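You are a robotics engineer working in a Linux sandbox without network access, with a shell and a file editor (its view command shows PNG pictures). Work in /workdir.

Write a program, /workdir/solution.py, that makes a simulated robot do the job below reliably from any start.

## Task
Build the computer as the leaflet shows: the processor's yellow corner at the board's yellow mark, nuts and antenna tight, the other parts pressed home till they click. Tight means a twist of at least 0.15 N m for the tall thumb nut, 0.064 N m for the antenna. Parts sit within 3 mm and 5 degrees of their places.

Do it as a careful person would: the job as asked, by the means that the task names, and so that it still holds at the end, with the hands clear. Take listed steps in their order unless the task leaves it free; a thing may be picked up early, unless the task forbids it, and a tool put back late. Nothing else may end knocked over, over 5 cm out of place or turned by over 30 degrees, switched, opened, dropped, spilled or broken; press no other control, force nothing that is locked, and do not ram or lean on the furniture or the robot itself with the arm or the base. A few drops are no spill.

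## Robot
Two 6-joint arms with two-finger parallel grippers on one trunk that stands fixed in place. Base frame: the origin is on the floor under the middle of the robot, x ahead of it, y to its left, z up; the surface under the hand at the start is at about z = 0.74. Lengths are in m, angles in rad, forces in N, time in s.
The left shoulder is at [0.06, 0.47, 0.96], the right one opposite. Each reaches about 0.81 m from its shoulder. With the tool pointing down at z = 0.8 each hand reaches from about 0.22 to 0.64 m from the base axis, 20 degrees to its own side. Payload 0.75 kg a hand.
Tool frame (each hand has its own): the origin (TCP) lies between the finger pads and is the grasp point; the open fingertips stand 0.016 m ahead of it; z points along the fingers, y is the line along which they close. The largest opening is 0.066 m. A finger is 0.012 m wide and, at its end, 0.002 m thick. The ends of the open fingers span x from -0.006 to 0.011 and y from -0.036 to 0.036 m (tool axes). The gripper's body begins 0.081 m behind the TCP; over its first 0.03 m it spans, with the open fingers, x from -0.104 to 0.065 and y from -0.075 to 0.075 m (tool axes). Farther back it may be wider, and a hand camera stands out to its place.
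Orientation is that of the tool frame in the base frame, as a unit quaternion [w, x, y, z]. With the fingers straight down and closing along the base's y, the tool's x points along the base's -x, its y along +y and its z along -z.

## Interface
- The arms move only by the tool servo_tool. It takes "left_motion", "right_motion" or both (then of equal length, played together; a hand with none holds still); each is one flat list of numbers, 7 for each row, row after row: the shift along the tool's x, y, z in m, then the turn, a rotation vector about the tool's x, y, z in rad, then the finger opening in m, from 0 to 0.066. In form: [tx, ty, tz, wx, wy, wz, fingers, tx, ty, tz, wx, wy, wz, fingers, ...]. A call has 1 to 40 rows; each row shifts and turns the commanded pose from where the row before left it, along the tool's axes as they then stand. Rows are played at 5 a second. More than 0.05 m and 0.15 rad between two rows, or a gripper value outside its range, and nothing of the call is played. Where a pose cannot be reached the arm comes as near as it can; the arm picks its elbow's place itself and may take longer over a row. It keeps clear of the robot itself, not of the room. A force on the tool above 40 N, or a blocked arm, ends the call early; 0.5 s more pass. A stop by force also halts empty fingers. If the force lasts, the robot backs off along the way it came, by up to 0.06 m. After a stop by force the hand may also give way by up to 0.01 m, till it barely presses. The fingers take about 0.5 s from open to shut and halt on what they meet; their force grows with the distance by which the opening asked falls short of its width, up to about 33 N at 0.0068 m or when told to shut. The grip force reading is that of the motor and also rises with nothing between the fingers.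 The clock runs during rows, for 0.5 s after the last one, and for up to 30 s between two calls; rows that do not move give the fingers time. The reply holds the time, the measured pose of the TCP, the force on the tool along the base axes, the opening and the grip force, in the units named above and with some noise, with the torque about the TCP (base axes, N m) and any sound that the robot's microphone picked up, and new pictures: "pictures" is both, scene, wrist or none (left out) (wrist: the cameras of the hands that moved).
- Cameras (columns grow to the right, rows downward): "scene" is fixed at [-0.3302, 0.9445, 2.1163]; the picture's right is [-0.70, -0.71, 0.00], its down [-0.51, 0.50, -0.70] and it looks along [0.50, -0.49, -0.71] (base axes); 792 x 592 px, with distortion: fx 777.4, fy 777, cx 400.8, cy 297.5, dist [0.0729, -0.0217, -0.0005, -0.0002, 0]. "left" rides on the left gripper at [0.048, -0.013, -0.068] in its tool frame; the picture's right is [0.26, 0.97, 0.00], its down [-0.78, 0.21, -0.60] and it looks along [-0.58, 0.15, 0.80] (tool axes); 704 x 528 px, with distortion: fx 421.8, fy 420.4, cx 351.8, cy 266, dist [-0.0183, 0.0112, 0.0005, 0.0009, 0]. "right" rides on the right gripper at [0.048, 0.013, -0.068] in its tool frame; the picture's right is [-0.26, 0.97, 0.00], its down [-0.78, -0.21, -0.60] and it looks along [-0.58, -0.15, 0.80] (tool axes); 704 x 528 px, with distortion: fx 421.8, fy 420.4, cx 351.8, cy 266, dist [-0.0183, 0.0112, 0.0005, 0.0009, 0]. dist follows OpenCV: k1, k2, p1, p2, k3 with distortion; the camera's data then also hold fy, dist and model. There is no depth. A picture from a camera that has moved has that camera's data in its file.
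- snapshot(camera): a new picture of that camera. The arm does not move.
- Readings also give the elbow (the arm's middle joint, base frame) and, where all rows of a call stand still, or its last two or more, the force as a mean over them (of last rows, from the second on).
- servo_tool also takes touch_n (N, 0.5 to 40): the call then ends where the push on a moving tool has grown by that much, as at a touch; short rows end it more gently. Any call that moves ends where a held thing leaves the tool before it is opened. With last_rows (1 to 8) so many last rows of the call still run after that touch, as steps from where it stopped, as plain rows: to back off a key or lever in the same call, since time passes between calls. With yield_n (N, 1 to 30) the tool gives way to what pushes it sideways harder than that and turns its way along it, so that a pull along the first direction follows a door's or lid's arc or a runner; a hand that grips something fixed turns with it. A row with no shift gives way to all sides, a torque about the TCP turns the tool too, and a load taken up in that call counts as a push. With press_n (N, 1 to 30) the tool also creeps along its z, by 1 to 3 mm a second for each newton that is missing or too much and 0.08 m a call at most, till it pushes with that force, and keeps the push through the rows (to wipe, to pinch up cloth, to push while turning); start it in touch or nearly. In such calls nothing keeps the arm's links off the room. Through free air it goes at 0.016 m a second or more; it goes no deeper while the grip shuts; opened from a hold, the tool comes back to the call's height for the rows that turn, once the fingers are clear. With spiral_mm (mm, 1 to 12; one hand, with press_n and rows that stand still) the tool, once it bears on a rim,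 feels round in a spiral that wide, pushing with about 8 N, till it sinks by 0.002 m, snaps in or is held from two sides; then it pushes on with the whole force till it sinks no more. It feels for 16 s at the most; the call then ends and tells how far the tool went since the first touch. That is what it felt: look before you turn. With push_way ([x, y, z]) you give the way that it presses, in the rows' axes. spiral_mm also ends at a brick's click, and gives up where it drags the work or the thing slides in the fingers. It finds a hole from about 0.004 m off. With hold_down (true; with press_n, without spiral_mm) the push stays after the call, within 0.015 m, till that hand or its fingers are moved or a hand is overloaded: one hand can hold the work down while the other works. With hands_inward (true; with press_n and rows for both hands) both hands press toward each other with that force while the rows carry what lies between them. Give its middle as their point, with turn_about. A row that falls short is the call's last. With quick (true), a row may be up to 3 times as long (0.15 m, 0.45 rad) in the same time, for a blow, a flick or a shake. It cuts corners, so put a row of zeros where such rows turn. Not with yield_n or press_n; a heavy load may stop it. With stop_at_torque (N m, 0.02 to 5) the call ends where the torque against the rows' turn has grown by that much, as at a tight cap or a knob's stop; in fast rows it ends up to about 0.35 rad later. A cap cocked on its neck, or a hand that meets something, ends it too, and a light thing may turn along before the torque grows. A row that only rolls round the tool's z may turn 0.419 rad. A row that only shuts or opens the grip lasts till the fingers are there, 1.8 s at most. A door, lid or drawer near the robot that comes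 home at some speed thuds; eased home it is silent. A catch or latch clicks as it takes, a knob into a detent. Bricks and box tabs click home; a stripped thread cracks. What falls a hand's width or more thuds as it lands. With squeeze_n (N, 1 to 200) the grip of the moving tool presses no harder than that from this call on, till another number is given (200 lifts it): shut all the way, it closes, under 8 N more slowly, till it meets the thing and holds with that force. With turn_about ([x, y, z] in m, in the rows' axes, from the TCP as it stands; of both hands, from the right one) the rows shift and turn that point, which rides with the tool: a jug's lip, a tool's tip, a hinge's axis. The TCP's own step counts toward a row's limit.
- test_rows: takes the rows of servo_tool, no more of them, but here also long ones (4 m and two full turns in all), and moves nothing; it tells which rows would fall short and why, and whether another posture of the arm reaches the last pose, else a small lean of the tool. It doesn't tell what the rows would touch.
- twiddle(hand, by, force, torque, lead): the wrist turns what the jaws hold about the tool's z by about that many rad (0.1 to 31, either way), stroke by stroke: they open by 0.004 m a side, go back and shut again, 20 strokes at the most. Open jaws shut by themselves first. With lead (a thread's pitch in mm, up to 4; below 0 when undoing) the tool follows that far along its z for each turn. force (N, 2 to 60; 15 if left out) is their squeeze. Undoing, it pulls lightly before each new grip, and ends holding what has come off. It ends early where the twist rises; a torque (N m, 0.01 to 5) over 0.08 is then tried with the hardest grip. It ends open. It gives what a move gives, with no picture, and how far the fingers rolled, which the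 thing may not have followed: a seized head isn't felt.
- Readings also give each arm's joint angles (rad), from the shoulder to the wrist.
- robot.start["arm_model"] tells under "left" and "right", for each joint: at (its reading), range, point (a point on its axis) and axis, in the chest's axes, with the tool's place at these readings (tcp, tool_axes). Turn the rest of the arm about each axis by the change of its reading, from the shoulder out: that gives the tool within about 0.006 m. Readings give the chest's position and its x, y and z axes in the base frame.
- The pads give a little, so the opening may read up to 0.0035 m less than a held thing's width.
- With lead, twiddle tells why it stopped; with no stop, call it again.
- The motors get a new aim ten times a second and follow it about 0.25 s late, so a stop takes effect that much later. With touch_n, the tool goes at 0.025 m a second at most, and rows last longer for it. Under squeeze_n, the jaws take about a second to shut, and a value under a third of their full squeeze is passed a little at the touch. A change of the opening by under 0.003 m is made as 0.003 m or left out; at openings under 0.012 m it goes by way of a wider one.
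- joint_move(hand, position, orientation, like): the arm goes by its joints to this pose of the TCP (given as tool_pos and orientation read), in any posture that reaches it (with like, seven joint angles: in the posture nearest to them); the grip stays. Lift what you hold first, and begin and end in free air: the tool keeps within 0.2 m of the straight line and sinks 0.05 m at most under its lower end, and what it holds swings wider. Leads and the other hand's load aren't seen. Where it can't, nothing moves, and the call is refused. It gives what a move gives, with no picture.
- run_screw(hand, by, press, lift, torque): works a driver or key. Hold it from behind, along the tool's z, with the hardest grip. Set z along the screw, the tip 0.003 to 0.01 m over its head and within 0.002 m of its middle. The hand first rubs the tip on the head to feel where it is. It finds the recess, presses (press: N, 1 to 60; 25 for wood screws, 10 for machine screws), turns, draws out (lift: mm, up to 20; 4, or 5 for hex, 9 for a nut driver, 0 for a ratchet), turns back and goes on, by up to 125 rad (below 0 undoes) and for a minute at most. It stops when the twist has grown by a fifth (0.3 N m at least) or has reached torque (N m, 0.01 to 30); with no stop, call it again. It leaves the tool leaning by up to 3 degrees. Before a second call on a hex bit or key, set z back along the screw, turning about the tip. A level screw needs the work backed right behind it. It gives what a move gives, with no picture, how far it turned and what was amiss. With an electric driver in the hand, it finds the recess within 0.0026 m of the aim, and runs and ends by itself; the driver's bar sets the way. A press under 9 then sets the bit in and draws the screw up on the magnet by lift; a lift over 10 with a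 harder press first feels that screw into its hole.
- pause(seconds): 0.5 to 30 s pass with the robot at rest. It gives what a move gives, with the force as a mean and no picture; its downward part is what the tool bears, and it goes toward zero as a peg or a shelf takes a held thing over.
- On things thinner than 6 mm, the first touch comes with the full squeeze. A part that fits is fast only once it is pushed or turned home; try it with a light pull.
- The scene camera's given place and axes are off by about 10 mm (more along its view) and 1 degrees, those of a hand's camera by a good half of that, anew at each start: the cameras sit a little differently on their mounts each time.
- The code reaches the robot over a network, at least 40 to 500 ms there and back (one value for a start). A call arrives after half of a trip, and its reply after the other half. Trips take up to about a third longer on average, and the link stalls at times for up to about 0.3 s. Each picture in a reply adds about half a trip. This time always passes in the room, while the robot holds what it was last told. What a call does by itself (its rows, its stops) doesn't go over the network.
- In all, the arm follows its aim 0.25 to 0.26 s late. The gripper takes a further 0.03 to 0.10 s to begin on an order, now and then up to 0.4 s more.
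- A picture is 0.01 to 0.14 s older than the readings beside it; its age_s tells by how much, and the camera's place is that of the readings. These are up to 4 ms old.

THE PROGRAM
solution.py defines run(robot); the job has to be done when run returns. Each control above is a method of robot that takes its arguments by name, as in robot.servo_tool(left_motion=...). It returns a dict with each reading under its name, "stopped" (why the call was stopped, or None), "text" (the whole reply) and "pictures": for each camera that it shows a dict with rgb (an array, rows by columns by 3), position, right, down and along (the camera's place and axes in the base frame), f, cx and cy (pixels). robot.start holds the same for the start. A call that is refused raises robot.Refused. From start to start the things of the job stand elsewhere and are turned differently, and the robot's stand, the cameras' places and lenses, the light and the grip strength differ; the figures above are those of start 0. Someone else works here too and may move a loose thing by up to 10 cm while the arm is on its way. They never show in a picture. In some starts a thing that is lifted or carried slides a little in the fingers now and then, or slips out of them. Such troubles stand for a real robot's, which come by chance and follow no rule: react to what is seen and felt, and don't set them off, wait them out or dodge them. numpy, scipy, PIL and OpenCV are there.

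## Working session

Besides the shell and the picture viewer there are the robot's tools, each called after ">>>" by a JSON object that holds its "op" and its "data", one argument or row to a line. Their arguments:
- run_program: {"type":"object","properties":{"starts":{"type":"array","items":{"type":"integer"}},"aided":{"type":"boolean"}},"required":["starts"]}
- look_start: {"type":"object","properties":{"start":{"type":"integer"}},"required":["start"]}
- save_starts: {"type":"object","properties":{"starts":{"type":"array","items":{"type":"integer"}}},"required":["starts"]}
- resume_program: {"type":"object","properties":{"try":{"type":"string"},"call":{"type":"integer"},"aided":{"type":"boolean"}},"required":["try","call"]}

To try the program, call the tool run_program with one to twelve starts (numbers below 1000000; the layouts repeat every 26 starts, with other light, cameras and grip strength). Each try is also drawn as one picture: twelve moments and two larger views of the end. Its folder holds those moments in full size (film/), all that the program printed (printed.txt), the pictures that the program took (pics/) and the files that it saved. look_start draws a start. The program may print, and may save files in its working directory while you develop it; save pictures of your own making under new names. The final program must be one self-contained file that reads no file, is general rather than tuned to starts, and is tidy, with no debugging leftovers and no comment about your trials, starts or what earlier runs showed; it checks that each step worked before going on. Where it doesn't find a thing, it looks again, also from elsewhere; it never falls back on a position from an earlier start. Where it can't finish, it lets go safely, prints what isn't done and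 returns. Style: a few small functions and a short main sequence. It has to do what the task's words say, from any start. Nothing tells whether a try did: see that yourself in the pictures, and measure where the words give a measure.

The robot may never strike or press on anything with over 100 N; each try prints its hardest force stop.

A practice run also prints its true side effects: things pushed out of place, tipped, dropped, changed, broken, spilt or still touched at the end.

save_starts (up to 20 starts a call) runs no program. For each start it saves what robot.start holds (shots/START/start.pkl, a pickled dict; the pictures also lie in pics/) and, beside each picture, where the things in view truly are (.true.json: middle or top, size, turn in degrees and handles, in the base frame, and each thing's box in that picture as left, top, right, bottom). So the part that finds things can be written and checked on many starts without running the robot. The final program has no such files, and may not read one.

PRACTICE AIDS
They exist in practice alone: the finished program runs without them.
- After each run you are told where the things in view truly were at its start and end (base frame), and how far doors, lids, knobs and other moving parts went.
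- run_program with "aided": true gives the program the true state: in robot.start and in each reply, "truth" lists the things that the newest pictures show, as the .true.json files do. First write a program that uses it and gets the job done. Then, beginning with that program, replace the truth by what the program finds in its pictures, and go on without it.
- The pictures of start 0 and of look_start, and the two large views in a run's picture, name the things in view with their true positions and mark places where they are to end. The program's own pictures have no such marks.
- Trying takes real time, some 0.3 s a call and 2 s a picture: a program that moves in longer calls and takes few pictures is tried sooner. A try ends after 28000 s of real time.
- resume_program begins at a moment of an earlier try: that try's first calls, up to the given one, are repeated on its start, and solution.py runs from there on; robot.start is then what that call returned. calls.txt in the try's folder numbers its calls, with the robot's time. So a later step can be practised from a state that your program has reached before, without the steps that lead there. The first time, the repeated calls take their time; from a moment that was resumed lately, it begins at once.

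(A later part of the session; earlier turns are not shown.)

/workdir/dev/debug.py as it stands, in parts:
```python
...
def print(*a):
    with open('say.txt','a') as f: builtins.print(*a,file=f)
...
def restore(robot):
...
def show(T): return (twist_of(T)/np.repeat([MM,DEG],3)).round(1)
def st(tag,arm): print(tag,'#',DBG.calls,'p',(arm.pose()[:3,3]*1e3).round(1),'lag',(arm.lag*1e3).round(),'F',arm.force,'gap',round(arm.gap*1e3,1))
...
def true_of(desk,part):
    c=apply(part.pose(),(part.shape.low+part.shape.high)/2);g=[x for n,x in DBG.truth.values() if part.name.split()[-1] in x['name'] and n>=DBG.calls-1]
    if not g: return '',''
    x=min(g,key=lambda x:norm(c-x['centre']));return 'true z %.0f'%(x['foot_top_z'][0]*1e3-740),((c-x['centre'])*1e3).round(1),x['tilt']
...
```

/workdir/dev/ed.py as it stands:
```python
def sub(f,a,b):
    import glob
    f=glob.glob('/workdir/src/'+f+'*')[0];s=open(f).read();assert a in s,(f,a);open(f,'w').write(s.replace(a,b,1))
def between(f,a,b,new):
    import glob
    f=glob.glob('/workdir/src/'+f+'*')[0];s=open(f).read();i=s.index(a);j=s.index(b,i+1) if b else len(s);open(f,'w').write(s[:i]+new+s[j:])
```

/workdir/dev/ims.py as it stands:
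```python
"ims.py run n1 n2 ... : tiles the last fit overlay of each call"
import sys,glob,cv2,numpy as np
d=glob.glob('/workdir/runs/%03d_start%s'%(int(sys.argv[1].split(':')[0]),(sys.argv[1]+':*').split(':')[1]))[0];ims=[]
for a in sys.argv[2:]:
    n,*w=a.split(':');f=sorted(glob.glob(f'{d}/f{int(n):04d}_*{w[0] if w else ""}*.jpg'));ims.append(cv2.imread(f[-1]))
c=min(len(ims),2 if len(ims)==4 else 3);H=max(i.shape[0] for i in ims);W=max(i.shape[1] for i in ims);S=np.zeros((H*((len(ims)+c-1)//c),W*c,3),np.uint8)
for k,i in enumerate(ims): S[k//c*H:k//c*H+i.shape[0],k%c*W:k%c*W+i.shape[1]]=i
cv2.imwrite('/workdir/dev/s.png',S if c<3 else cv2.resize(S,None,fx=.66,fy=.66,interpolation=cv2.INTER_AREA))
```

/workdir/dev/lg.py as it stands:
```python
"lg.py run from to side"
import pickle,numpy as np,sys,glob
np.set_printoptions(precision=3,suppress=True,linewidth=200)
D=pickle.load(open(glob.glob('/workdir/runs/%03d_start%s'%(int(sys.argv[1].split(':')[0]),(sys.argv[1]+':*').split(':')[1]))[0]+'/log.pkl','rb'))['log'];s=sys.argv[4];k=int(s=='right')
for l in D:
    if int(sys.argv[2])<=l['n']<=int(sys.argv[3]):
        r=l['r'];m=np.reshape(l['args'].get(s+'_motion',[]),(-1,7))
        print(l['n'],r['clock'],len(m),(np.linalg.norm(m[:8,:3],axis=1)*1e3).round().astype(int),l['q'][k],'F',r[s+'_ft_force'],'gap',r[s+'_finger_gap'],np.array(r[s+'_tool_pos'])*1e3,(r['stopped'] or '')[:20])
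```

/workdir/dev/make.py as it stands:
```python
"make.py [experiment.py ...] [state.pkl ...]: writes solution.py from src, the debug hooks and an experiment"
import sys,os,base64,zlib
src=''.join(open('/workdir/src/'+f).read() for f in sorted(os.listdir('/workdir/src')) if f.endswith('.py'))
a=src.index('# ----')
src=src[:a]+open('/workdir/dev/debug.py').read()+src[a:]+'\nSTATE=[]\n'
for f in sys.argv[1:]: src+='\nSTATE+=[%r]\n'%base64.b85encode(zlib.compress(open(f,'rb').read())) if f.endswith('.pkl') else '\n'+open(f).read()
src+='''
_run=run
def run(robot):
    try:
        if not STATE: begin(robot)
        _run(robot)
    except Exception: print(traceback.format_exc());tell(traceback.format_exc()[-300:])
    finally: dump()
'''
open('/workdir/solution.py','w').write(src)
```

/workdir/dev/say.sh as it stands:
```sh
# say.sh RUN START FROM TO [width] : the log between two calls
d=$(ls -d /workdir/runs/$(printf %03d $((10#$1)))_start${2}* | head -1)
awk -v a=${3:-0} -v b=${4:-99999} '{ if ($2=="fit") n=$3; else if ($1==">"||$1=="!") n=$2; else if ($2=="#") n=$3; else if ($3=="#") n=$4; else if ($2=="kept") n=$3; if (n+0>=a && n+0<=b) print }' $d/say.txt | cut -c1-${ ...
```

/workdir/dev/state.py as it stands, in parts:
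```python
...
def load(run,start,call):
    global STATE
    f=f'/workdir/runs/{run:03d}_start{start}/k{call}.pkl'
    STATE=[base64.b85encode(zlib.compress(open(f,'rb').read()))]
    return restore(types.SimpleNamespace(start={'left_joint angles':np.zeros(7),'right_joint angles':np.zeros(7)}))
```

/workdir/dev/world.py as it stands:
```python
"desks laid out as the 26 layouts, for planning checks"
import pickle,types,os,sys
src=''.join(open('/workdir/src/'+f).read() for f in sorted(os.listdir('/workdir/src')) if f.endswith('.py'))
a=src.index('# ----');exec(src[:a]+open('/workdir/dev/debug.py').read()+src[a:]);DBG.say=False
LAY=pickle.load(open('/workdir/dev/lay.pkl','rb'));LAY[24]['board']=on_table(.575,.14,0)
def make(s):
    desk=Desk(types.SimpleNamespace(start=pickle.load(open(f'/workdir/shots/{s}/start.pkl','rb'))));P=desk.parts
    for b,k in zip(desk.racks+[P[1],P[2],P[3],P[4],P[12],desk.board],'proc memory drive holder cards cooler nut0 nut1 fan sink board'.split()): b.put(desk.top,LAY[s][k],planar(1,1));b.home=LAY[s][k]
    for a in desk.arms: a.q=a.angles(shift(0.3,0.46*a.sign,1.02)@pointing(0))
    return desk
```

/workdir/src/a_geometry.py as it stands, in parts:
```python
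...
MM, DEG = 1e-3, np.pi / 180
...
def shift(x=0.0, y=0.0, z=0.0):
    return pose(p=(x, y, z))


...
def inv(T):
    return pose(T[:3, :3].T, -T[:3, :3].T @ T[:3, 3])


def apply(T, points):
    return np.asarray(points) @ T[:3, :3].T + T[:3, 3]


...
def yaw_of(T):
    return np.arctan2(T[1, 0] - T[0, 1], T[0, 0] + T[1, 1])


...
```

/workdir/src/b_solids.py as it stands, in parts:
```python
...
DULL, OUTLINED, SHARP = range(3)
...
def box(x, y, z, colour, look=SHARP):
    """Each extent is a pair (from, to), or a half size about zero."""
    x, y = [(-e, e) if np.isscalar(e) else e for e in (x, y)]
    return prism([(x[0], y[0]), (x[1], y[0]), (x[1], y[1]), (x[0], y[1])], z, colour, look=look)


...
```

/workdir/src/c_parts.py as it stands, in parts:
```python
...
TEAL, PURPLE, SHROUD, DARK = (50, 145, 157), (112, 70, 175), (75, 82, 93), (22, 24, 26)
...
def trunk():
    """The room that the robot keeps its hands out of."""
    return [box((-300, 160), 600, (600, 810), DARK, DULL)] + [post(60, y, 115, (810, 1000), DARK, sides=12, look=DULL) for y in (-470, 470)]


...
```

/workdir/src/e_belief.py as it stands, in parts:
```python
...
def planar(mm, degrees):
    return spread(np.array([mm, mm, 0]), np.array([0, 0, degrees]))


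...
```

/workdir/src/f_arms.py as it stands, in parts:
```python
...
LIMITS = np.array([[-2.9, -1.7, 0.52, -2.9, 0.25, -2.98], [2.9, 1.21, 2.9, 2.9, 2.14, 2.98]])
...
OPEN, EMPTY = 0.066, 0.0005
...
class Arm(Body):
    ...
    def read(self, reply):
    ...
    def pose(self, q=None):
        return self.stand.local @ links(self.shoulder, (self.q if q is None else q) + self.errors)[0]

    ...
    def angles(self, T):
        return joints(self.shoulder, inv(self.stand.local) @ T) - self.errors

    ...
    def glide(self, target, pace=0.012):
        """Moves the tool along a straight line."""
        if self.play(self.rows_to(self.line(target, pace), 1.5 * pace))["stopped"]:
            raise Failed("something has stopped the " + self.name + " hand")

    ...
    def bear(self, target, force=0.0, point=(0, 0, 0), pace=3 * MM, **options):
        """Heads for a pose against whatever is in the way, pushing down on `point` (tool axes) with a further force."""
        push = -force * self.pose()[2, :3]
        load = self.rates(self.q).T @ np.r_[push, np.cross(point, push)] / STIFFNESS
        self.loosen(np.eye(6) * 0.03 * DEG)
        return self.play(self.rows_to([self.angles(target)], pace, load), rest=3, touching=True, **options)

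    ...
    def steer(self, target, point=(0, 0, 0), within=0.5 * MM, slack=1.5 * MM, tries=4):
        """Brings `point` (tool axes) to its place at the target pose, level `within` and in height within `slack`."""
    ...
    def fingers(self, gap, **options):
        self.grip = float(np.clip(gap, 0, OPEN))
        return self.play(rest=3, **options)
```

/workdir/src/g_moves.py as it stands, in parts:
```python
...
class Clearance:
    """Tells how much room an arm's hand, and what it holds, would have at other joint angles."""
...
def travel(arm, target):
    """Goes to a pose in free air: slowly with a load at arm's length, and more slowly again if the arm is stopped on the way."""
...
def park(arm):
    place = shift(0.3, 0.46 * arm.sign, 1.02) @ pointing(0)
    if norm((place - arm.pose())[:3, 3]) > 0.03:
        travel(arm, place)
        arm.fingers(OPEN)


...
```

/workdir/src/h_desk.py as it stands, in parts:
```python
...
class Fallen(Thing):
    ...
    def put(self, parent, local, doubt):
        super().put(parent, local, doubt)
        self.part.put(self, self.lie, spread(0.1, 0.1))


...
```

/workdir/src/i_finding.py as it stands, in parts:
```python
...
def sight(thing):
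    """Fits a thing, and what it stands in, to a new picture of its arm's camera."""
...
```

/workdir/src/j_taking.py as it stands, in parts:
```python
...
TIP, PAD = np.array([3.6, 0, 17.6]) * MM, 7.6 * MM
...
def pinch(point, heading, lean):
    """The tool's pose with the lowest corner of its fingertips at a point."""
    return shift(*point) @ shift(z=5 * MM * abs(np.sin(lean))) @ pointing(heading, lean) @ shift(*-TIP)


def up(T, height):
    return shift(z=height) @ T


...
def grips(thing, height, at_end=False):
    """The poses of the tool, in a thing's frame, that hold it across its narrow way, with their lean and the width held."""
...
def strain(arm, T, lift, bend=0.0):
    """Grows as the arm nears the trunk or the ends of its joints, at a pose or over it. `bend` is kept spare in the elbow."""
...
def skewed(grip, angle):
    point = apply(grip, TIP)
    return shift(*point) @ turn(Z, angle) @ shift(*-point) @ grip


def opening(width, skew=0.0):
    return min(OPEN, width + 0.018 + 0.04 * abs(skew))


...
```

```bash
cd /workdir && cat dev/state.py dev/plans.py; grep -h "move \|slid \|mishap\|SKIP" runs/043_start81/say.txt | head; bash dev/say.sh 046 55 150 260 200 | grep -v " fit " | head -70
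```

```text
"load(run,start,call): a desk as it was kept"
import pickle,types,os,sys,base64,zlib,builtins,glob
src=''.join(open('/workdir/src/'+f).read() for f in sorted(os.listdir('/workdir/src')) if f.endswith('.py'))
a=src.index('# ----');exec(src[:a]+open('/workdir/dev/debug.py').read()+src[a:]);DBG.say=False
print=builtins.print
def load(run,start,call):
    global STATE
    f=f'/workdir/runs/{run:03d}_start{start}/k{call}.pkl'
    STATE=[base64.b85encode(zlib.compress(open(f,'rb').read()))]
    return restore(types.SimpleNamespace(start={'left_joint angles':np.zeros(7),'right_joint angles':np.zeros(7)}))
"offline plan check over layouts"
import sys
exec(open('/workdir/dev/world.py').read())
def slide(thing,goal,handle,grip,width,skew=0.):
    out.append('[%s %d %s]'%(thing.name[:6],norm((goal-thing.home)[:2,3])*1e3,round(wrap(yaw_of(goal)-yaw_of(thing.home))/DEG)));thing.put(thing.world.top,goal,planar(1,1))
def park(arm): pass
import builtins
for s in map(int,sys.argv[1:]):
    desk=make(s);out=[]
    try: draw_board(desk)
    except Failed as e: out.append('FAIL '+str(e))
    for p in desk.parts:
        try:
            bring_near(p);f=plan(p)
            if not f: out.append('NOPLAN '+p.name)
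            else: out.append('%d'%round(np.arccos(-f[0][2,2])/DEG));p.seat=f[1]
        except Failed as e: out.append('FAIL '+str(e))
        p.put(desk.board,p.seat,spread(1,1))
    builtins.print(s,*out,'| astray',[round(float(astray(r,r.pose())),1) for r in desk.racks])
  > 150 [-0.5  0.5 -0.1  0.2  0.2  0.7] [-0.8  0.3 -0.5  1.3  0.9  0.7] 0.72 F [-0.2 -0.2 -6.1] true z 23 [ 1.   0.1 -1.1] 0
== kept 150 placed processor t 264.3
   . ===== cooler
   . right travel [ 0.3  -0.46  1.02] spare 0.007 1
   . move cooler 4.2326 [  0.   30.9  32.5 -35.2 -35.2 -84.9] 16.0 [-32.7  23.1   0.   -0.    0.   24. ]
   . left travel [0.751 0.304 0.813] spare 0.006 2
   . at grip [-11.5   2.5  -7.1  -0.6  -1.    0.5]
shut # 166 p [754.6 301.9 782. ] lag [ 1.  4. -7.  7.  6. -4.] F [-5.8  0.7  3.2] gap 0.0
166 mishap the fingers have missed the cooler
== kept 166 mishap  t 292.9
   . move cooler 4.4082 [  0.   32.2  31.9 -39.  -39.  -83.7] 16.0 [-32.7  23.1   0.   -0.    0.   24. ]
   . left travel [0.751 0.304 0.812] spare 0.0062 1
175 mishap the left arm does not reach its aim
== kept 175 mishap  t 306.7
   . move cooler 5.8492 [-60.2   0.   18.4   0.  -50.    0. ] -25.0 [-15.3  47.6   0.    0.   -0.  -30. ]
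   . left travel [0.748 0.26  0.812] spare 0.0074 2
   . at grip [ 0.2 -0.  -0.6 -0.   0.  -0. ]
shut # 189 p [748.5 257.9 759.1] lag [ -0.  -1.  14.  19.  -1. -14.] F [-6.9  3.3  4.5] gap 0.0
189 mishap the fingers have missed the cooler
== kept 189 mishap  t 331.2
   . move cooler 5.813 [-60.2   0.   18.4   0.  -50.    0. ] -25.0 [-15.3  47.6   0.    0.   -0.  -30. ]
   . left travel [0.747 0.26  0.812] spare 0.0069 1
   . at grip [-52.4  -6.1 -31.1   1.7  -4.2  -1.6]
shut # 211 p [768.7 247.6 817. ] lag [  0.  -5.  -6. -10.   1.  13.] F [14.6 -6.9 -3.2] gap 0.0
211 mishap the fingers have missed the cooler
== kept 211 mishap  t 367.0
216 mishap I cannot reach the cooler
== kept 216 mishap  t 374.8
   . left travel [0.689 0.266 0.994] spare 0.007 1
   . recognise cooler True table 0.3841 0.6789 [0.816 0.276] 15
   . recognise cooler True table 0.1928 0.6759 [0.808 0.268] 105
   . recognise cooler True table 0.1694 0.6384 [0.84  0.276] 105
   . recognise cooler True table 0.2514 0.6264 [0.816 0.268] 165
   . left travel [0.622 0.331 1.   ] spare 0.007 1
   . recognise cooler True table 0.1453 0.6324 [0.824 0.308] 60
   . recognise cooler True table 0.194 0.5886 [0.808 0.3  ] 0
   . left travel [0.714 0.298 0.963] spare 0.007 1
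   . recognise cooler True table 0.1545 0.6348 [0.8  0.26] 135
   . recognise cooler True table 0.0409 0.6077 [0.896 0.14 ] 135
   . recognise cooler True table 0.0922 0.5987 [0.768 0.26 ] 120
   . recognise cooler True table 0.5617 0.5903 [0.8   0.268] 60
   . left travel [0.361 0.347 1.004] spare 0.007 1
   . left travel [0.586 0.334 1.004] spare 0.007 1
   . left travel [0.48  0.485 1.004] spare 0.007 1
   . recognise cooler True table 0.0297 0.5557 [0.616 0.292] 45
   . left travel [0.288 0.229 1.004] spare 0.007 1
   . left travel [0.671 0.321 0.906] spare 0.007 1
   . recognise cooler True table 0.0349 0.6565 [0.856 0.14 ] 75
   . recognise cooler True table 0.1074 0.6542 [0.88  0.116] 165
   . recognise cooler True table 0.2179 0.6538 [0.888 0.124] 0
   . recognise cooler True table 0.1305 0.6484 [0.84 0.14] 15
   . left travel [0.626 0.3   0.934] spare 0.007 1
   . recognise cooler True table 0.2287 0.659 [0.816 0.268] 120
   . recognise cooler True table 0.7817 0.6547 [0.808 0.276] 45
   . recognise cooler True table 0.1575 0.6376 [0.784 0.268] 120
   . recognise cooler True table 0.0296 0.6306 [0.864 0.148] 120
239 mishap I cannot reach the cooler
== kept 239 mishap  t 458.9
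SKIP cooler I cannot reach the cooler
Stopped: I cannot reach the cooler
   . left travel [0.3  0.46 1.02] spare 0.007 1
Not done: cooler, thumb nut, thumb nut, fan, white memory stick, white memory stick, red memory stick, red memory stick, drive, drive, flash stick, heat sink, antenna, graphics card, sound card
calls 246 pictures 54 clock 501.3 cpu 151grep: runs/043_start81/say.txt: No such file or directory
```

```bash
cd /workdir && ls shots | tr '\n' ' '; cat dev/world.py; python3 - <<'E'
import glob,json,numpy as np,os
for s in sorted(map(int,os.listdir('/workdir/shots'))):
    T={}
    for f in glob.glob(f'/workdir/shots/{s}/pics/*.true.json'):
        t=json.load(open(f));t=t['things'] if isinstance(t,dict) else t
        for x in t: T[(x['name'],tuple(x['centre']))]=x
    out=[]
    for (n,c),x in T.items():
        sh=np.array([0.06,0.47*np.sign(c[1])]);r=np.hypot(*(c[:2]-sh));h=np.degrees(np.arctan2(*(c[:2]-sh)[::-1]))
        if r>0.66 and 'board' not in n: out.append('%s %.3f (%d)'%(n[:14],r,(x['yaw']-h+90)%180-90))
    print(s,out)
E
```

```text
0 1 10 11 12 13 14 15 16 17 18 19 2 20 21 22 23 24 25 3 36 4 5 51 52 53 54 55 56 57 58 59 6 60 61 62 63 64 65 66 67 68 69 7 8 9 "desks laid out as the 26 layouts, for planning checks"
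import pickle,types,os,sys
src=''.join(open('/workdir/src/'+f).read() for f in sorted(os.listdir('/workdir/src')) if f.endswith('.py'))
a=src.index('# ----');exec(src[:a]+open('/workdir/dev/debug.py').read()+src[a:]);DBG.say=False
LAY=pickle.load(open('/workdir/dev/lay.pkl','rb'));LAY[24]['board']=on_table(.575,.14,0)
def make(s):
    desk=Desk(types.SimpleNamespace(start=pickle.load(open(f'/workdir/shots/{s}/start.pkl','rb'))));P=desk.parts
    for b,k in zip(desk.racks+[P[1],P[2],P[3],P[4],P[12],desk.board],'proc memory drive holder cards cooler nut0 nut1 fan sink board'.split()): b.put(desk.top,LAY[s][k],planar(1,1));b.home=LAY[s][k]
    for a in desk.arms: a.q=a.angles(shift(0.3,0.46*a.sign,1.02)@pointing(0))
    return desk
0 ['cooler 0.704 (-70)', 'graphics card 0.677 (68)']
1 ['graphics card 0.663 (62)']
2 ['cooler 0.686 (-75)', 'cooler fan 0.685 (-59)', 'graphics card 0.673 (62)']
3 ['cooler 0.735 (-40)']
4 ['processor 0.701 (76)']
5 []
6 []
7 ['cooler fan 0.668 (-66)']
8 ['processor 0.704 (86)', 'graphics card 0.688 (82)']
9 ['processor 0.693 (-73)', 'cooler 0.734 (-71)', 'graphics card 0.670 (78)']
10 []
11 []
12 ['cooler 0.713 (-45)', 'graphics card 0.662 (55)']
13 ['processor 0.665 (88)', 'cooler 0.686 (-89)', 'cooler fan 0.717 (87)', 'graphics card 0.663 (72)']
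14 ['cooler 0.687 (-77)']
15 ['cooler fan 0.684 (-55)', 'graphics card 0.702 (77)']
16 ['processor 0.688 (-49)']
17 ['cooler 0.720 (-65)']
18 ['cooler 0.666 (-80)', 'cooler fan 0.683 (86)', 'graphics card 0.682 (62)']
19 []
20 ['cooler 0.735 (87)', 'cooler fan 0.691 (65)']
21 ['graphics card 0.671 (69)']
22 ['processor 0.665 (84)', 'cooler fan 0.688 (59)', 'graphics card 0.687 (49)']
23 ['cooler fan 0.699 (-76)', 'graphics card 0.714 (78)', 'sound card 0.665 (77)']
24 ['cooler 0.721 (-50)', 'cooler fan 0.660 (-65)']
25 ['processor 0.688 (-64)', 'graphics card 0.661 (85)']
36 []
51 ['processor 0.688 (-64)', 'graphics card 0.661 (85)']
52 ['cooler 0.704 (-70)', 'graphics card 0.677 (68)']
53 ['graphics card 0.663 (62)']
54 ['cooler 0.686 (-75)', 'cooler fan 0.685 (-59)', 'graphics card 0.673 (62)']
55 ['cooler 0.735 (-40)']
56 ['processor 0.700 (76)']
57 []
58 []
59 ['cooler fan 0.668 (-66)']
60 ['processor 0.704 (86)', 'graphics card 0.688 (82)']
61 ['processor 0.693 (-73)', 'cooler 0.734 (-71)', 'graphics card 0.670 (78)']
62 []
63 []
64 ['cooler 0.713 (-45)', 'graphics card 0.662 (55)']
65 ['processor 0.665 (88)', 'cooler 0.686 (-89)', 'cooler fan 0.717 (87)', 'graphics card 0.663 (72)']
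66 ['cooler 0.687 (-77)']
67 ['cooler fan 0.684 (-55)', 'graphics card 0.702 (77)']
68 ['processor 0.688 (-49)']
69 ['cooler 0.720 (-66)']
```

```bash
cd /workdir && grep -h "move \|slid " runs/04[3-6]_start*/say.txt runs/035_start*/say.txt | cut -c1-150 | grep -v "card rack\|holder\|board" | head -60
cat > dev/x1.py <<'E'
def rake(part, step):
    arm = part.arm
    def touch():
        top = apply(part.pose(), part.shape.high * Z)
        return min((pinch(top, np.arctan2(*(top - arm.shoulder)[1::-1]), lean * DEG) for lean in range(20, 66, 5)), key=lambda T: strain(arm, T, 0.03))
    arm.grip = OPEN
    travel(arm, up(touch(), 0.04))
    sight(part)
    arm.grip = 0.02
    arm.glide(up(touch(), 0.008))
    arm.steer(up(touch(), 0.006), TIP, 2 * MM, 2 * MM)
    T = touch()
    print('touch', arm.angles(T), true_of(arm.world, part))
    arm.bear(T, 5, TIP);st('bear',arm)
    for k in range(1,5):
        arm.bear(shift(*step * k / 4) @ T, 5, TIP);st('drag',arm)
    part.put(arm.world.top, shift(*step) @ part.local, planar(10, 8))
    arm.glide(up(arm.pose(), 0.03))
    arm.fingers(OPEN)
    sight(part)
    print('raked', show(inv(part.home) @ part.pose()), true_of(arm.world, part))
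def run(robot):
    desk=restore(robot)
    rake(desk.parts[1], np.array([-0.05,0.015,0]))
    park(desk.left)
E
python3 - <<'E'
exec(open('/workdir/dev/ed.py').read())
sub('c','box((-300, 160), 600, (600, 810), DARK, DULL)','box((-300, 160), 600, (740, 810), DARK, DULL)')
E
python3 dev/make.py dev/x1.py runs/046_start55/k150.pkl
```

```text
   . move cooler 4.5512 [-57.6   0.   19.5   0.  -40.    0. ] -10.0 [-58.5  13.1  -0.1   0.   -0.   -6. ]
   . slid cooler [ 0.4  0.3  0.  -0.   0.   0.4] from home [-58.1  13.4  -0.   -0.    0.   -5.6]
   . move cooler 4.2326 [  0.   30.9  32.5 -35.2 -35.2 -84.9] 16.0 [-32.7  23.1   0.   -0.    0.   24. ]
   . move cooler 4.4082 [  0.   32.2  31.9 -39.  -39.  -83.7] 16.0 [-32.7  23.1   0.   -0.    0.   24. ]
   . move cooler 5.8492 [-60.2   0.   18.4   0.  -50.    0. ] -25.0 [-15.3  47.6   0.    0.   -0.  -30. ]
   . move cooler 5.813 [-60.2   0.   18.4   0.  -50.    0. ] -25.0 [-15.3  47.6   0.    0.   -0.  -30. ]
   . move cooler 3.3161 [-30.9   0.   32.5   0.  -45.    0. ] -16.0 [-32.4  23.5   0.   -0.   -0.  -18. ]
   . slid cooler [-1.9  4.5 -0.3  0.1 -0.  15.7] from home [-32.8  28.3  -0.3   0.   -0.   -2.3]
   . move cooler 4.4038 [  0.   32.2  31.9 -39.  -39.  -83.7] 16.0 [-32.7  23.    0.    0.    0.   24. ]
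   . slid cooler [ -1.8   0.1  -0.6  -0.    0.  -14.9] from home [-34.4  22.4  -0.6  -0.   -0.    9.1]
   . move cooler 3.3403 [-30.9   0.   32.5   0.  -45.    0. ] -16.0 [-32.5  23.4   0.    0.    0.  -18. ]
   . slid cooler [ 3.2  4.  -0.9  0.1  0.1  9. ] from home [-28.2  26.2  -0.9   0.1   0.1  -9. ]
   . move cooler 3.5501 [-30.9   0.   32.5   0.  -45.    0. ] -10.0 [-34.3  20.6   0.    0.    0.  -18. ]
   . slid cooler [ 0.2  3.6 -1.  -0.   0.1  8. ] from home [-33.   23.9  -1.   -0.    0.1 -10. ]
```

>>> {"op": "resume_program", "data": {
  "try": "046_start55",
  "call": 150,
  "aided": true
}}

```text
start 55: the program ran to its end; ended at 296 s after 15 calls; force stops 0; side effects: none; picture: runs/047_start55/film.png
truly, at the start (base frame, m): processor middle [0.555, 0.218, 0.759], turned -108.0 degrees; cooler middle [0.77, 0.279, 0.754], turned -56.0 degrees; tall thumb nut middle [0.589, 0.304, 0.76], turned -99.0 degrees; tall thumb nut middle [0.542, 0.294, 0.76], turned -79.0 degrees; cooler fan middle [0.704, 0.435, 0.748], turned -96.0 degrees; red memory stick middle [0.408, 0.284, 0.763], turned -80.0 degrees; white memory stick middle [0.401, 0.322, 0.763], turned -80.0 degrees; white memory stick middle [0.415, 0.247, 0.763], turned -80.0 degrees; red memory stick middle [0.421, 0.209, 0.763], turned -80.0 degrees; graphics card middle [0.658, -0.27, 0.782], turned -77.0 degrees; sound card middle [0.61, -0.281, 0.773], turned -77.0 degrees; teal drive middle [0.497, -0.225, 0.794], turned -96.0 degrees; teal drive middle [0.492, -0.272, 0.794], turned -96.0 degrees; purple heat sink middle [0.511, -0.366, 0.748], turned -80.0 degrees; yellow flash stick middle [0.315, -0.142, 0.77], turned -65.0 degrees; antenna middle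 [0.34, -0.196, 0.801], turned -65.0 degrees
truly, at the end (base frame, m): processor middle [0.404, 0.052, 0.766], turned -90.0 degrees; cooler middle [0.761, 0.283, 0.754], turned -54.0 degrees; tall thumb nut middle [0.589, 0.304, 0.76], turned -99.0 degrees; tall thumb nut middle [0.542, 0.294, 0.76], turned -79.0 degrees; cooler fan middle [0.704, 0.435, 0.748], turned -96.0 degrees; red memory stick middle [0.408, 0.284, 0.763], turned -80.0 degrees; white memory stick middle [0.401, 0.322, 0.763], turned -80.0 degrees; white memory stick middle [0.415, 0.247, 0.763], turned -80.0 degrees; red memory stick middle [0.421, 0.209, 0.763], turned -80.0 degrees; graphics card middle [0.658, -0.27, 0.782], turned -77.0 degrees; sound card middle [0.61, -0.281, 0.773], turned -77.0 degrees; teal drive middle [0.497, -0.225, 0.794], turned -96.0 degrees; teal drive middle [0.492, -0.272, 0.794], turned -96.0 degrees; purple heat sink middle [0.511, -0.366, 0.748], turned -80.0 degrees; computer test frame middle [0.36, 0.02, 0.762], turned -90.0 degrees; drive holder middle [0.494, -0.249, 0.751], turned -96.0 degrees
calls 165 pictures 2 clock 296.1 cpu 1
```

```bash
cd /workdir && cat runs/047_start55/say.txt | cut -c1-170
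```

```text
   . left travel [0.761 0.283 0.826] spare 0.0043 2
   . fit 152 left cooler 0.78 359 u 1.3 [-0.5 -0.2  0.1  0.  -0.  -0.5]
touch [-0.271  1.163  0.737  0.02   0.446 -0.099] ('true z 0', array([ 0.5,  1.3, -0.4]), 0)
bear # 156 p [761.  283.3 785.8] lag [ 0. 19. 12. -9. -0. 11.] F [-17.8   5.3   9.6] gap 20.1
drag # 157 p [749.3 286.4 786.1] lag [  0. -13.  13.  -3.   6.   4.] F [21.1 -5.4 -0.8] gap 20.1
drag # 158 p [737.2 289.9 785.9] lag [ -0. -15.  14.  -6.   8.   7.] F [19.6 -5.3 -0.2] gap 20.1
drag # 159 p [722.1 293.6 782.4] lag [  2. -15.   6.  -8.   6.  17.] F [11.2 -4.2 -3. ] gap 20.1
drag # 160 p [700.9 298.5 764.4] lag [  3. -37.  10.   4.   1.   4.] F [15.6 -5.3 -8.8] gap 20.1
   . fit 163 left cooler 0.77 747 u 4.7 [ 28.5 -33.3  -0.9  -0.1   0.1   1.7]
raked [-10.8   5.6  -0.3   0.   -0.    0.6] ('true z 0', array([ 1.3,  1.3, -0.4]), 0)
   . left travel [0.3  0.46 1.02] spare 0.0068 1
calls 165 pictures 2 clock 296.1 cpu 1
```

```bash
cd /workdir && bash dev/say.sh 046 55 150 216 200 | grep " fit \|grip\|!" | head -40; python3 dev/lg.py 046:55 176 212 left | cut -c1-200
```

```text
   . fit 150 right board 0.7 900 u 1.3 [-0.1  0.5  0.   0.  -0.   0.1]
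   . fit 150 left board 0.82 900 u 1.1 [ 0.2  0.3 -0.   0.   0.   0. ]
   . fit 150 right processor 0.72 174 u 1.3 [-0.2 -0.5 -0.2  1.2  0.2 -0.5]
   . fit 150 left processor 0.35 370 u 1.4 [-0.1  0.4 -0.2 -0.2  0.5  0.5]
   . fit 150 right processor 0.7 174 u 0.6 [ 0.1 -0.9  0.3  1.6 -0.2 -0.9]
   . fit 150 left processor 0.4 371 u 1.0 [-0.4  0.8 -0.6 -0.   0.6  0.5]
   . fit 154 left cooler 0.72 621 u 1.8 [-1.  -0.3 -0.4  0.  -0.  -0.7]
   . fit 156 left cooler 0.72 900 u 4.6 [ 0.4 -1.6 -0.7 -0.2  0.1 -0.1]
   . at grip [-11.5   2.5  -7.1  -0.6  -1.    0.5]
   . fit 173 left cooler 0.13 589 u 0.9 [-0.2  0.2 -0.6  0.   0.  -0. ]
   . fit 173 left cooler 0.8 715 u 4.3 [ 28.2 -19.   -0.1  -0.1   0.  -10.4]
   . fit 175 left cooler 0.83 546 u 2.3 [-0.5  0.9 -0.6 -0.   0.1 -0.2]
   . fit 183 left cooler 0.66 434 u 2.9 [ 2.4  1.4  2.5 -0.  -0.2  0.4]
   . fit 185 left cooler 0.57 697 u 3.4 [-1.6 -0.3 -0.2  0.  -0.   0.1]
   . fit 185 left cooler 0.59 698 u 0.5 [-1.9 -0.2 -0.1  0.   0.   0.1]
   . at grip [ 0.2 -0.  -0.6 -0.   0.  -0. ]
   . fit 196 left cooler 0.18 690 u 2.1 [ 0.6  0.8  0.8 -0.  -0.1  0.1]
   . fit 196 left cooler 0.7 699 u 1.8 [ 7.5 -5.8  0.1 -0.1  0.   6. ]
   . fit 198 left cooler 0.58 484 u 1.5 [ 0.1  0.6  0.4 -0.  -0.   0.1]
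   . fit 198 left cooler 0.6 484 u 0.9 [-0.9  0.6  0.4 -0.  -0.   0.1]
   . at grip [-52.4  -6.1 -31.1   1.7  -4.2  -1.6]
176 308.5 5 [2 2 0 0 0] [-0.078  1.2    0.518 -0.728  0.959  0.983] F [-22.0, 2.0, 3.2] gap 0.066 [742.9 307.4 831.3] 
177 309.8 3 [0 0 0] [-0.078  1.201  0.517 -0.728  0.959  0.983] F [-19.9, 1.1, 2.9] gap 0.066 [743.  307.5 831.3] 
178 312.3 9 [8 8 8 8 8 8 8 8] [-0.077  1.107  0.571 -0.709  1.006  0.939] F [7.3, -1.1, -6.7] gap 0.066 [735.2 307.4 870. ] 
179 313.8 0 [] [-0.077  1.106  0.57  -0.709  1.008  0.939] F [7.5, -0.2, -5.7] gap 0.066 [735.1 307.6 870.8] 
180 315.0 0 [] [-0.077  1.105  0.569 -0.707  1.009  0.939] F [8.8, -1.2, -5.4] gap 0.066 [735.2 307.4 871.7] 
181 315.9 0 [] [-0.077  1.105  0.569 -0.707  1.009  0.939] F [8.3, -1.5, -4.3] gap 0.066 [735.3 307.4 872.2] 
182 321.4 14 [12  9  7  4  3  4  6  8] [-0.371  1.059  0.871  0.691  0.427 -0.935] F [-2.7, 1.0, 4.3] gap 0.066 [749.4 258.  826.1] 
183 322.4 1 [0] [-0.371  1.059  0.872  0.691  0.426 -0.935] F [-2.4, 1.4, 4.0] gap 0.066 [749.3 257.9 825.8] 
184 323.8 3 [11 12 12] [-0.373  1.124  0.856  0.7    0.4   -0.963] F [-14.7, 6.5, 7.0] gap 0.0579 [745.5 255.6 788.4] 
185 324.7 1 [0] [-0.373  1.125  0.856  0.7    0.397 -0.963] F [-10.2, 4.7, 5.4] gap 0.0579 [745.6 255.  788.5] 
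186 326.5 3 [1 0 0] [-0.376  1.13   0.848  0.726  0.398 -0.991] F [-6.3, 3.8, 4.7] gap 0.0579 [747.  253.6 789.5] 
187 328.1 5 [6 6 6 6 6] [-0.376  1.193  0.822  0.782  0.374 -1.052] F [-14.7, 7.5, 8.7] gap 0.0579 [745.9 254.2 759.5] 
188 330.1 3 [0 0 0] [-0.376  1.199  0.807  0.764  0.374 -1.038] F [-7.0, 4.1, 4.2] gap 0.0 [747.7 252.6 760.6] 
189 331.2 2 [0 0] [-0.376  1.199  0.807  0.764  0.374 -1.038] F [-6.9, 3.3, 4.5] gap 0.0 [747.7 252.6 760.6] 
190 332.9 5 [3 3 0 0 0] [-0.376  1.201  0.798  0.745  0.38  -1.021] F [-13.5, 6.8, 4.9] gap 0.0 [748.4 252.1 761.7] 
191 335.4 9 [8 8 8 8 8 8 8 8] [-0.377  1.11   0.83   0.648  0.427 -0.915] F [17.9, -8.0, -9.4] gap 0.0 [748.5 251.1 804.9] 
192 336.8 0 [] [-0.377  1.108  0.831  0.646  0.428 -0.915] F [16.8, -6.8, -8.6] gap 0.0 [748.3 251.  805.2] 
193 338.1 0 [] [-0.377  1.108  0.832  0.646  0.428 -0.915] F [14.9, -6.6, -7.2] gap 0.0 [748.2 251.  805.4] 
194 338.9 0 [] [-0.377  1.107  0.833  0.646  0.428 -0.915] F [14.1, -5.6, -7.4] gap 0.0 [748.2 251.  805.8] 
195 342.0 2 [10  0] [-0.377  1.08   0.862  0.656  0.429 -0.916] F [20.2, -9.3, -7.9] gap 0.0657 [745.8 253.  812.6] 
196 342.9 1 [0] [-0.377  1.08   0.863  0.656  0.43  -0.916] F [19.4, -8.7, -8.9] gap 0.0657 [745.7 253.1 812.7] 
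197 344.9 5 [14 14  8 13 13] [-0.404  1.189  0.613  0.71   0.581 -1.026] F [-19.5, 10.7, 4.4] gap 0.0579 [764.9 246.4 828.5] 
198 345.8 1 [0] [-0.405  1.192  0.608  0.712  0.586 -1.031] F [-18.5, 9.9, 4.3] gap 0.0579 [764.9 245.9 828.6] 
199 348.2 7 [7 5 0 0 2 1 1] [-0.405  1.214  0.585  0.702  0.592 -1.018] F [-13.3, 6.7, 4.3] gap 0.0579 [764.9 245.6 820.4] 
200 349.4 3 [4 0 0] [-0.406  1.215  0.616  0.709  0.576 -1.016] F [11.9, -6.5, -2.3] gap 0.0579 [760.8 245.6 808.4] 
201 350.7 3 [6 0 0] [-0.406  1.215  0.613  0.719  0.572 -1.042] F [6.8, -3.9, -2.5] gap 0.0579 [762.2 245.6 810.8] 
202 352.0 3 [1 0 0] [-0.406  1.215  0.613  0.712  0.572 -1.031] F [8.9, -3.6, -2.1] gap 0.0579 [761.9 245.3 810.4] 
203 353.3 3 [2 0 0] [-0.406  1.214  0.601  0.698  0.584 -1.005] F [-6.6, 4.2, -1.0] gap 0.0579 [762.4 245.  813.9] 
204 355.8 9 [2 2 2 3 3 3 4 4] [-0.407  1.211  0.554  0.744  0.566 -1.073] F [-10.5, 6.3, 1.2] gap 0.0579 [774.  241.4 841.6] 
205 359.2 14 [6 2 1 1 1 0 0 0] [-0.406  1.213  0.548  0.712  0.562 -1.035] F [-15.8, 8.2, 2.0] gap 0.0579 [773.9 238.8 841.6] 
206 360.6 3 [30  0  0] [-0.406  1.216  0.622  0.777  0.536 -1.093] F [-4.9, 2.7, 1.7] gap 0.0579 [766.  244.2 813.7] 
207 361.9 3 [15  0  0] [-0.406  1.214  0.591  0.747  0.549 -1.072] F [-1.6, 1.3, 0.3] gap 0.0579 [769.3 241.9 825.5] 
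208 363.2 3 [6 0 0] [-0.406  1.215  0.604  0.759  0.539 -1.087] F [11.8, -7.0, -1.7] gap 0.0579 [768.2 242.2 820.5] 
209 364.4 3 [5 0 0] [-0.406  1.215  0.604  0.754  0.538 -1.08 ] F [13.5, -7.2, -2.9] gap 0.0579 [768.1 241.7 820.3] 
210 365.9 3 [0 0 0] [-0.406  1.215  0.608  0.763  0.537 -1.093] F [15.7, -7.6, -3.3] gap 0.0 [768.  242.5 819.4] 
211 367.0 2 [0 0] [-0.406  1.215  0.608  0.763  0.537 -1.093] F [14.6, -6.9, -3.2] gap 0.0 [767.9 242.5 819.3] 
212 368.5 4 [1 0 0 0] [-0.406  1.214  0.61   0.763  0.535 -1.093] F [7.2, -4.1, -2.5] gap 0.0 [767.9 242.5 819.4] 
```

```bash
cd /workdir && cat > dev/holds.py <<'E'
exec(open('/workdir/dev/state.py').read())
desk=load(46,55,150);t=desk.parts[1];arm=t.arm
print(t.pose()[:3,3],yaw_of(t.pose())/DEG,arm.errors)
heights=[t.height]*2+[t.shape.high[2]-6*MM,0.5*MM]
for rank,h in enumerate(heights):
  for sk in (0,10,16,25):
    best=None
    for grip,lean,w in grips(t,h,rank>0):
      for s in {sk,-sk}:
        T=t.pose()@skewed(grip,s*DEG);q=arm.angles(T)
        sp=np.minimum(q-LIMITS[0],LIMITS[1]-q).min()
        if best is None or sp>best[0]: best=(sp,lean/DEG,w,s,q,Clearance(arm,gap=opening(w,s*DEG))(q))
    print(rank,sk,best)
E
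python3 dev/holds.py
```

```text
[0.771 0.281 0.74 ] 34.73689150089995 [ 0.009  0.003 -0.005 -0.017  0.013  0.096]
0 0 (np.float64(-0.31859256034450717), np.float64(-35.0), np.float64(0.056), 0, array([-0.151,  1.406,  0.201, -0.421,  1.961, -0.929]), np.float64(0.000693884924426234))
0 10 (np.float64(-0.07774478804638996), np.float64(59.99999999999999), np.float64(0.05600000000000001), 10, array([-0.108,  1.288,  0.684, -1.202,  0.616,  1.442]), np.float64(0.002674644954513007))
0 16 (np.float64(-0.013044954343768733), np.float64(59.99999999999999), np.float64(0.05600000000000001), 16, array([-0.135,  1.223,  0.82 , -1.312,  0.48 ,  1.506]), np.float64(9.671279138148345e-05))
0 25 (np.float64(0.04340314300124659), np.float64(59.99999999999999), np.float64(0.05600000000000001), 25, array([-0.182,  1.164,  0.946, -1.508,  0.293,  1.611]), np.float64(-0.0007243451961779848))
1 0 (np.float64(-0.16138539200297775), np.float64(59.99999999999999), np.float64(0.05600000000000001), 0, array([-0.041,  1.371,  0.509, -1.121,  0.859,  1.446]), np.float64(0.004054243437909236))
1 10 (np.float64(-0.0032741525594714993), np.float64(59.99999999999999), np.float64(0.05600000000000001), 10, array([-0.079,  1.213,  0.841, -1.31 ,  0.616,  1.59 ]), np.float64(0.004073217814117316))
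1 16 (np.float64(0.04953521048365572), np.float64(55.0), np.float64(0.05600000000000001), 16, array([-0.117,  1.16 ,  0.895, -1.152,  0.494,  1.38 ]), np.float64(0.0034686774183264844))
1 25 (np.float64(0.09062219213611655), np.float64(50.0), np.float64(0.05600000000000001), 25, array([-0.169,  1.119,  0.928, -0.824,  0.365,  0.952]), np.float64(0.001473510920572376))
2 0 (np.float64(-0.13624350951480202), np.float64(59.99999999999999), np.float64(0.05600000000000001), 0, array([-0.041,  1.346,  0.533, -1.121,  0.859,  1.444]), np.float64(0.004537883001983364))
2 10 (np.float64(0.016701415556497068), np.float64(59.99999999999999), np.float64(0.05600000000000001), 10, array([-0.079,  1.193,  0.854, -1.3  ,  0.617,  1.578]), np.float64(0.0035439234807864498))
2 16 (np.float64(0.0688704587890201), np.float64(59.99999999999999), np.float64(0.05600000000000001), 16, array([-0.107,  1.141,  0.966, -1.421,  0.492,  1.645]), np.float64(0.002857444624552438))
2 25 (np.float64(0.10881448498252944), np.float64(65.0), np.float64(0.05600000000000001), 25, array([-0.148,  1.101,  1.119, -2.009,  0.38 ,  2.134]), np.float64(0.0016223870599600086))
3 0 (np.float64(-0.31859256034450717), np.float64(-35.0), np.float64(0.022), 0, array([-0.194,  1.424,  0.201, -0.435,  1.926, -0.961]), np.float64(0.0003687705587580026))
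3 10 (np.float64(-0.11282736862164788), np.float64(55.0), np.float64(0.022), -10, array([-0.528,  1.323,  0.603,  1.077,  0.858, -1.628]), np.float64(0.0005819152044260756))
3 16 (np.float64(-0.022481442065870993), np.float64(55.0), np.float64(0.022), -16, array([-0.508,  1.232,  0.793,  1.162,  0.711, -1.68 ]), np.float64(0.0005819152044262976))
3 25 (np.float64(0.06141056245034049), np.float64(55.0), np.float64(0.022), -25, array([-0.472,  1.149,  0.973,  1.297,  0.518, -1.73 ]), np.float64(0.0005819152044259646))
```

```bash
cd /workdir && python3 dev/lg.py 046:55 152 176 left | cut -c1-200; python3 - <<'E'
import pickle,numpy as np
np.set_printoptions(precision=3,suppress=True,linewidth=200)
L=pickle.load(open('/workdir/runs/046_start55/log.pkl','rb'))['log']
for x in L:
    if 150<=x['n']<=167: print(x['n'],x['err'][0],x['lag'][0],[l for l in x['r']['text'].split('\n') if 'reach' in l or 'short' in l])
E
python3 dev/ims.py 046:55 154 156 173
```

```text
152 270.3 0 [] [-0.947  0.75   1.301  0.173  0.954 -1.124] F [1.2, -3.1, -6.2] gap 0.0447 [399.6  46.2 804.4] 
153 276.1 19 [30 30 25 26 27 28 29 30] [-0.142  1.12   0.729 -0.623  0.69   0.815] F [-20.2, 2.0, 4.7] gap 0.0657 [746.6 296.5 813.1] 
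154 277.0 1 [0] [-0.142  1.121  0.728 -0.625  0.689  0.817] F [-17.0, 2.1, 4.1] gap 0.0657 [746.9 296.4 813.3] 
155 278.5 3 [8 8 8] [-0.139  1.186  0.682 -0.639  0.668  0.869] F [-22.3, 2.1, 4.5] gap 0.0657 [751.1 298.4 789.1] 
156 279.3 1 [0] [-0.139  1.187  0.679 -0.639  0.668  0.869] F [-20.5, 2.2, 4.3] gap 0.0657 [751.5 298.5 789.3] 
157 280.9 3 [2 0 0] [-0.14   1.191  0.674 -0.63   0.662  0.864] F [-16.1, 2.3, 4.3] gap 0.0657 [752.8 299.4 788.5] 
158 282.2 3 [2 0 0] [-0.138  1.194  0.672 -0.632  0.67   0.86 ] F [-23.2, 2.5, 4.4] gap 0.0657 [751.6 299.7 786.5] 
159 283.5 3 [1 0 0] [-0.138  1.196  0.661 -0.62   0.684  0.848] F [-4.7, 0.5, 3.4] gap 0.0657 [751.4 299.7 787.7] 
160 284.8 3 [7 1 2] [-0.138  1.204  0.668 -0.653  0.651  0.878] F [6.5, -1.2, 1.4] gap 0.0657 [754.2 299.2 784.1] 
161 286.1 3 [1 0 0] [-0.138  1.205  0.668 -0.644  0.652  0.88 ] F [-21.5, 2.4, 4.0] gap 0.0657 [753.7 300.  782.4] 
162 287.4 3 [2 0 0] [-0.139  1.205  0.668 -0.663  0.651  0.899] F [5.4, -0.5, 2.0] gap 0.0657 [753.8 297.6 783.7] 
163 288.7 3 [1 0 0] [-0.14   1.205  0.66  -0.641  0.661  0.867] F [-23.7, 2.7, 4.5] gap 0.0657 [753.9 298.4 785.2] 
164 290.2 3 [3 0 0] [-0.139  1.206  0.664 -0.648  0.65   0.881] F [3.4, 0.0, 1.9] gap 0.0657 [754.6 298.8 783.7] 
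165 291.9 3 [0 0 0] [-0.141  1.207  0.673 -0.656  0.643  0.885] F [-5.4, -0.1, 2.9] gap 0.0 [753.3 297.5 780.6] 
166 292.9 2 [0 0] [-0.141  1.208  0.673 -0.656  0.643  0.885] F [-5.8, 0.7, 3.2] gap 0.0 [753.2 297.5 780.4] 
167 294.4 4 [1 0 0 0] [-0.141  1.208  0.673 -0.656  0.643  0.885] F [-4.6, 0.7, 2.7] gap 0.0 [753.1 297.5 780.2] 
168 296.9 9 [8 8 8 8 8 8 8 8] [-0.141  1.129  0.686 -0.6    0.705  0.813] F [25.7, -3.5, -7.0] gap 0.0 [752.2 297.5 821.7] 
169 298.4 0 [] [-0.141  1.127  0.688 -0.6    0.706  0.813] F [23.8, -2.5, -6.8] gap 0.0 [751.7 297.5 821.8] 
170 299.6 0 [] [-0.141  1.126  0.689 -0.6    0.707  0.813] F [22.0, -3.6, -5.8] gap 0.0 [751.6 297.6 822.1] 
171 300.5 0 [] [-0.141  1.125  0.69  -0.6    0.707  0.813] F [21.3, -3.8, -6.4] gap 0.0 [751.5 297.6 822.3] 
172 302.7 2 [12  0] [-0.131  1.103  0.818 -0.81   0.596  1.025] F [23.4, -2.2, -7.5] gap 0.066 [748.6 297.4 810.1] 
173 303.6 1 [0] [-0.131  1.102  0.821 -0.813  0.594  1.028] F [23.2, -2.1, -6.9] gap 0.066 [748.3 297.6 809.7] 
174 305.8 6 [14 14 14 14 13  4] [-0.079  1.199  0.513 -0.726  0.949  0.981] F [-11.2, 0.4, 3.3] gap 0.066 [745.5 307.7 834.3] 
175 306.7 1 [0] [-0.079  1.199  0.514 -0.726  0.952  0.981] F [-18.9, 0.5, 3.8] gap 0.066 [745.  307.5 834.2] 
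176 308.5 5 [2 2 0 0 0] [-0.078  1.2    0.518 -0.728  0.959  0.983] F [-22.0, 2.0, 3.2] gap 0.066 [742.9 307.4 831.3] 
150 [ 0.009  0.003 -0.005 -0.017  0.013  0.096] [-0.001 -0.025  0.    -0.001 -0.     0.   ] []
151 [ 0.009  0.003 -0.005 -0.017  0.013  0.096] [-0.001 -0.023  0.005 -0.001 -0.001  0.   ] []
152 [ 0.009  0.003 -0.005 -0.017  0.013  0.096] [-0.001 -0.022  0.005 -0.001 -0.002 -0.002] []
153 [ 0.009  0.003 -0.005 -0.017  0.013  0.096] [-0.806 -0.392  0.578  0.795  0.263 -1.941] []
154 [ 0.009  0.003 -0.005 -0.017  0.013  0.096] [ 0.001  0.004 -0.001  0.001  0.    -0.002] []
155 [ 0.009  0.002 -0.005 -0.018  0.012  0.095] [-0.002 -0.06   0.046  0.015  0.021 -0.054] []
156 [ 0.009  0.002 -0.005 -0.018  0.012  0.095] [ 0.     0.004  0.001 -0.001 -0.     0.   ] []
157 [ 0.009 -0.    -0.003 -0.015  0.013  0.094] [ 0.001 -0.     0.006 -0.01   0.005  0.005] []
158 [ 0.009 -0.    -0.003 -0.015  0.013  0.094] [-0.001  0.001  0.003  0.003 -0.008  0.004] []
159 [ 0.009 -0.    -0.003 -0.015  0.013  0.094] [ 0.001  0.002  0.013 -0.012 -0.013  0.012] []
160 [ 0.009 -0.    -0.003 -0.015  0.013  0.094] [-0.    -0.005 -0.008  0.034  0.033 -0.03 ] []
161 [ 0.009 -0.    -0.003 -0.015  0.013  0.094] [-0.001  0.004  0.001 -0.01  -0.001 -0.002] []
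162 [ 0.009 -0.    -0.003 -0.015  0.013  0.094] [ 0.     0.005 -0.002  0.02   0.001 -0.019] []
163 [ 0.009 -0.    -0.003 -0.015  0.013  0.094] [-0.     0.005  0.007 -0.023 -0.009  0.032] []
164 [ 0.009 -0.    -0.003 -0.015  0.013  0.094] [-0.001  0.003 -0.005  0.008  0.012 -0.014] []
165 [ 0.009 -0.    -0.003 -0.015  0.013  0.094] [ 0.001  0.004 -0.007  0.007  0.006 -0.004] []
166 [ 0.009 -0.    -0.003 -0.015  0.013  0.094] [ 0.001  0.004 -0.007  0.007  0.006 -0.004] []
167 [ 0.009 -0.    -0.003 -0.015  0.013  0.094] [ 0.001  0.004 -0.008  0.007  0.006 -0.004] []
```

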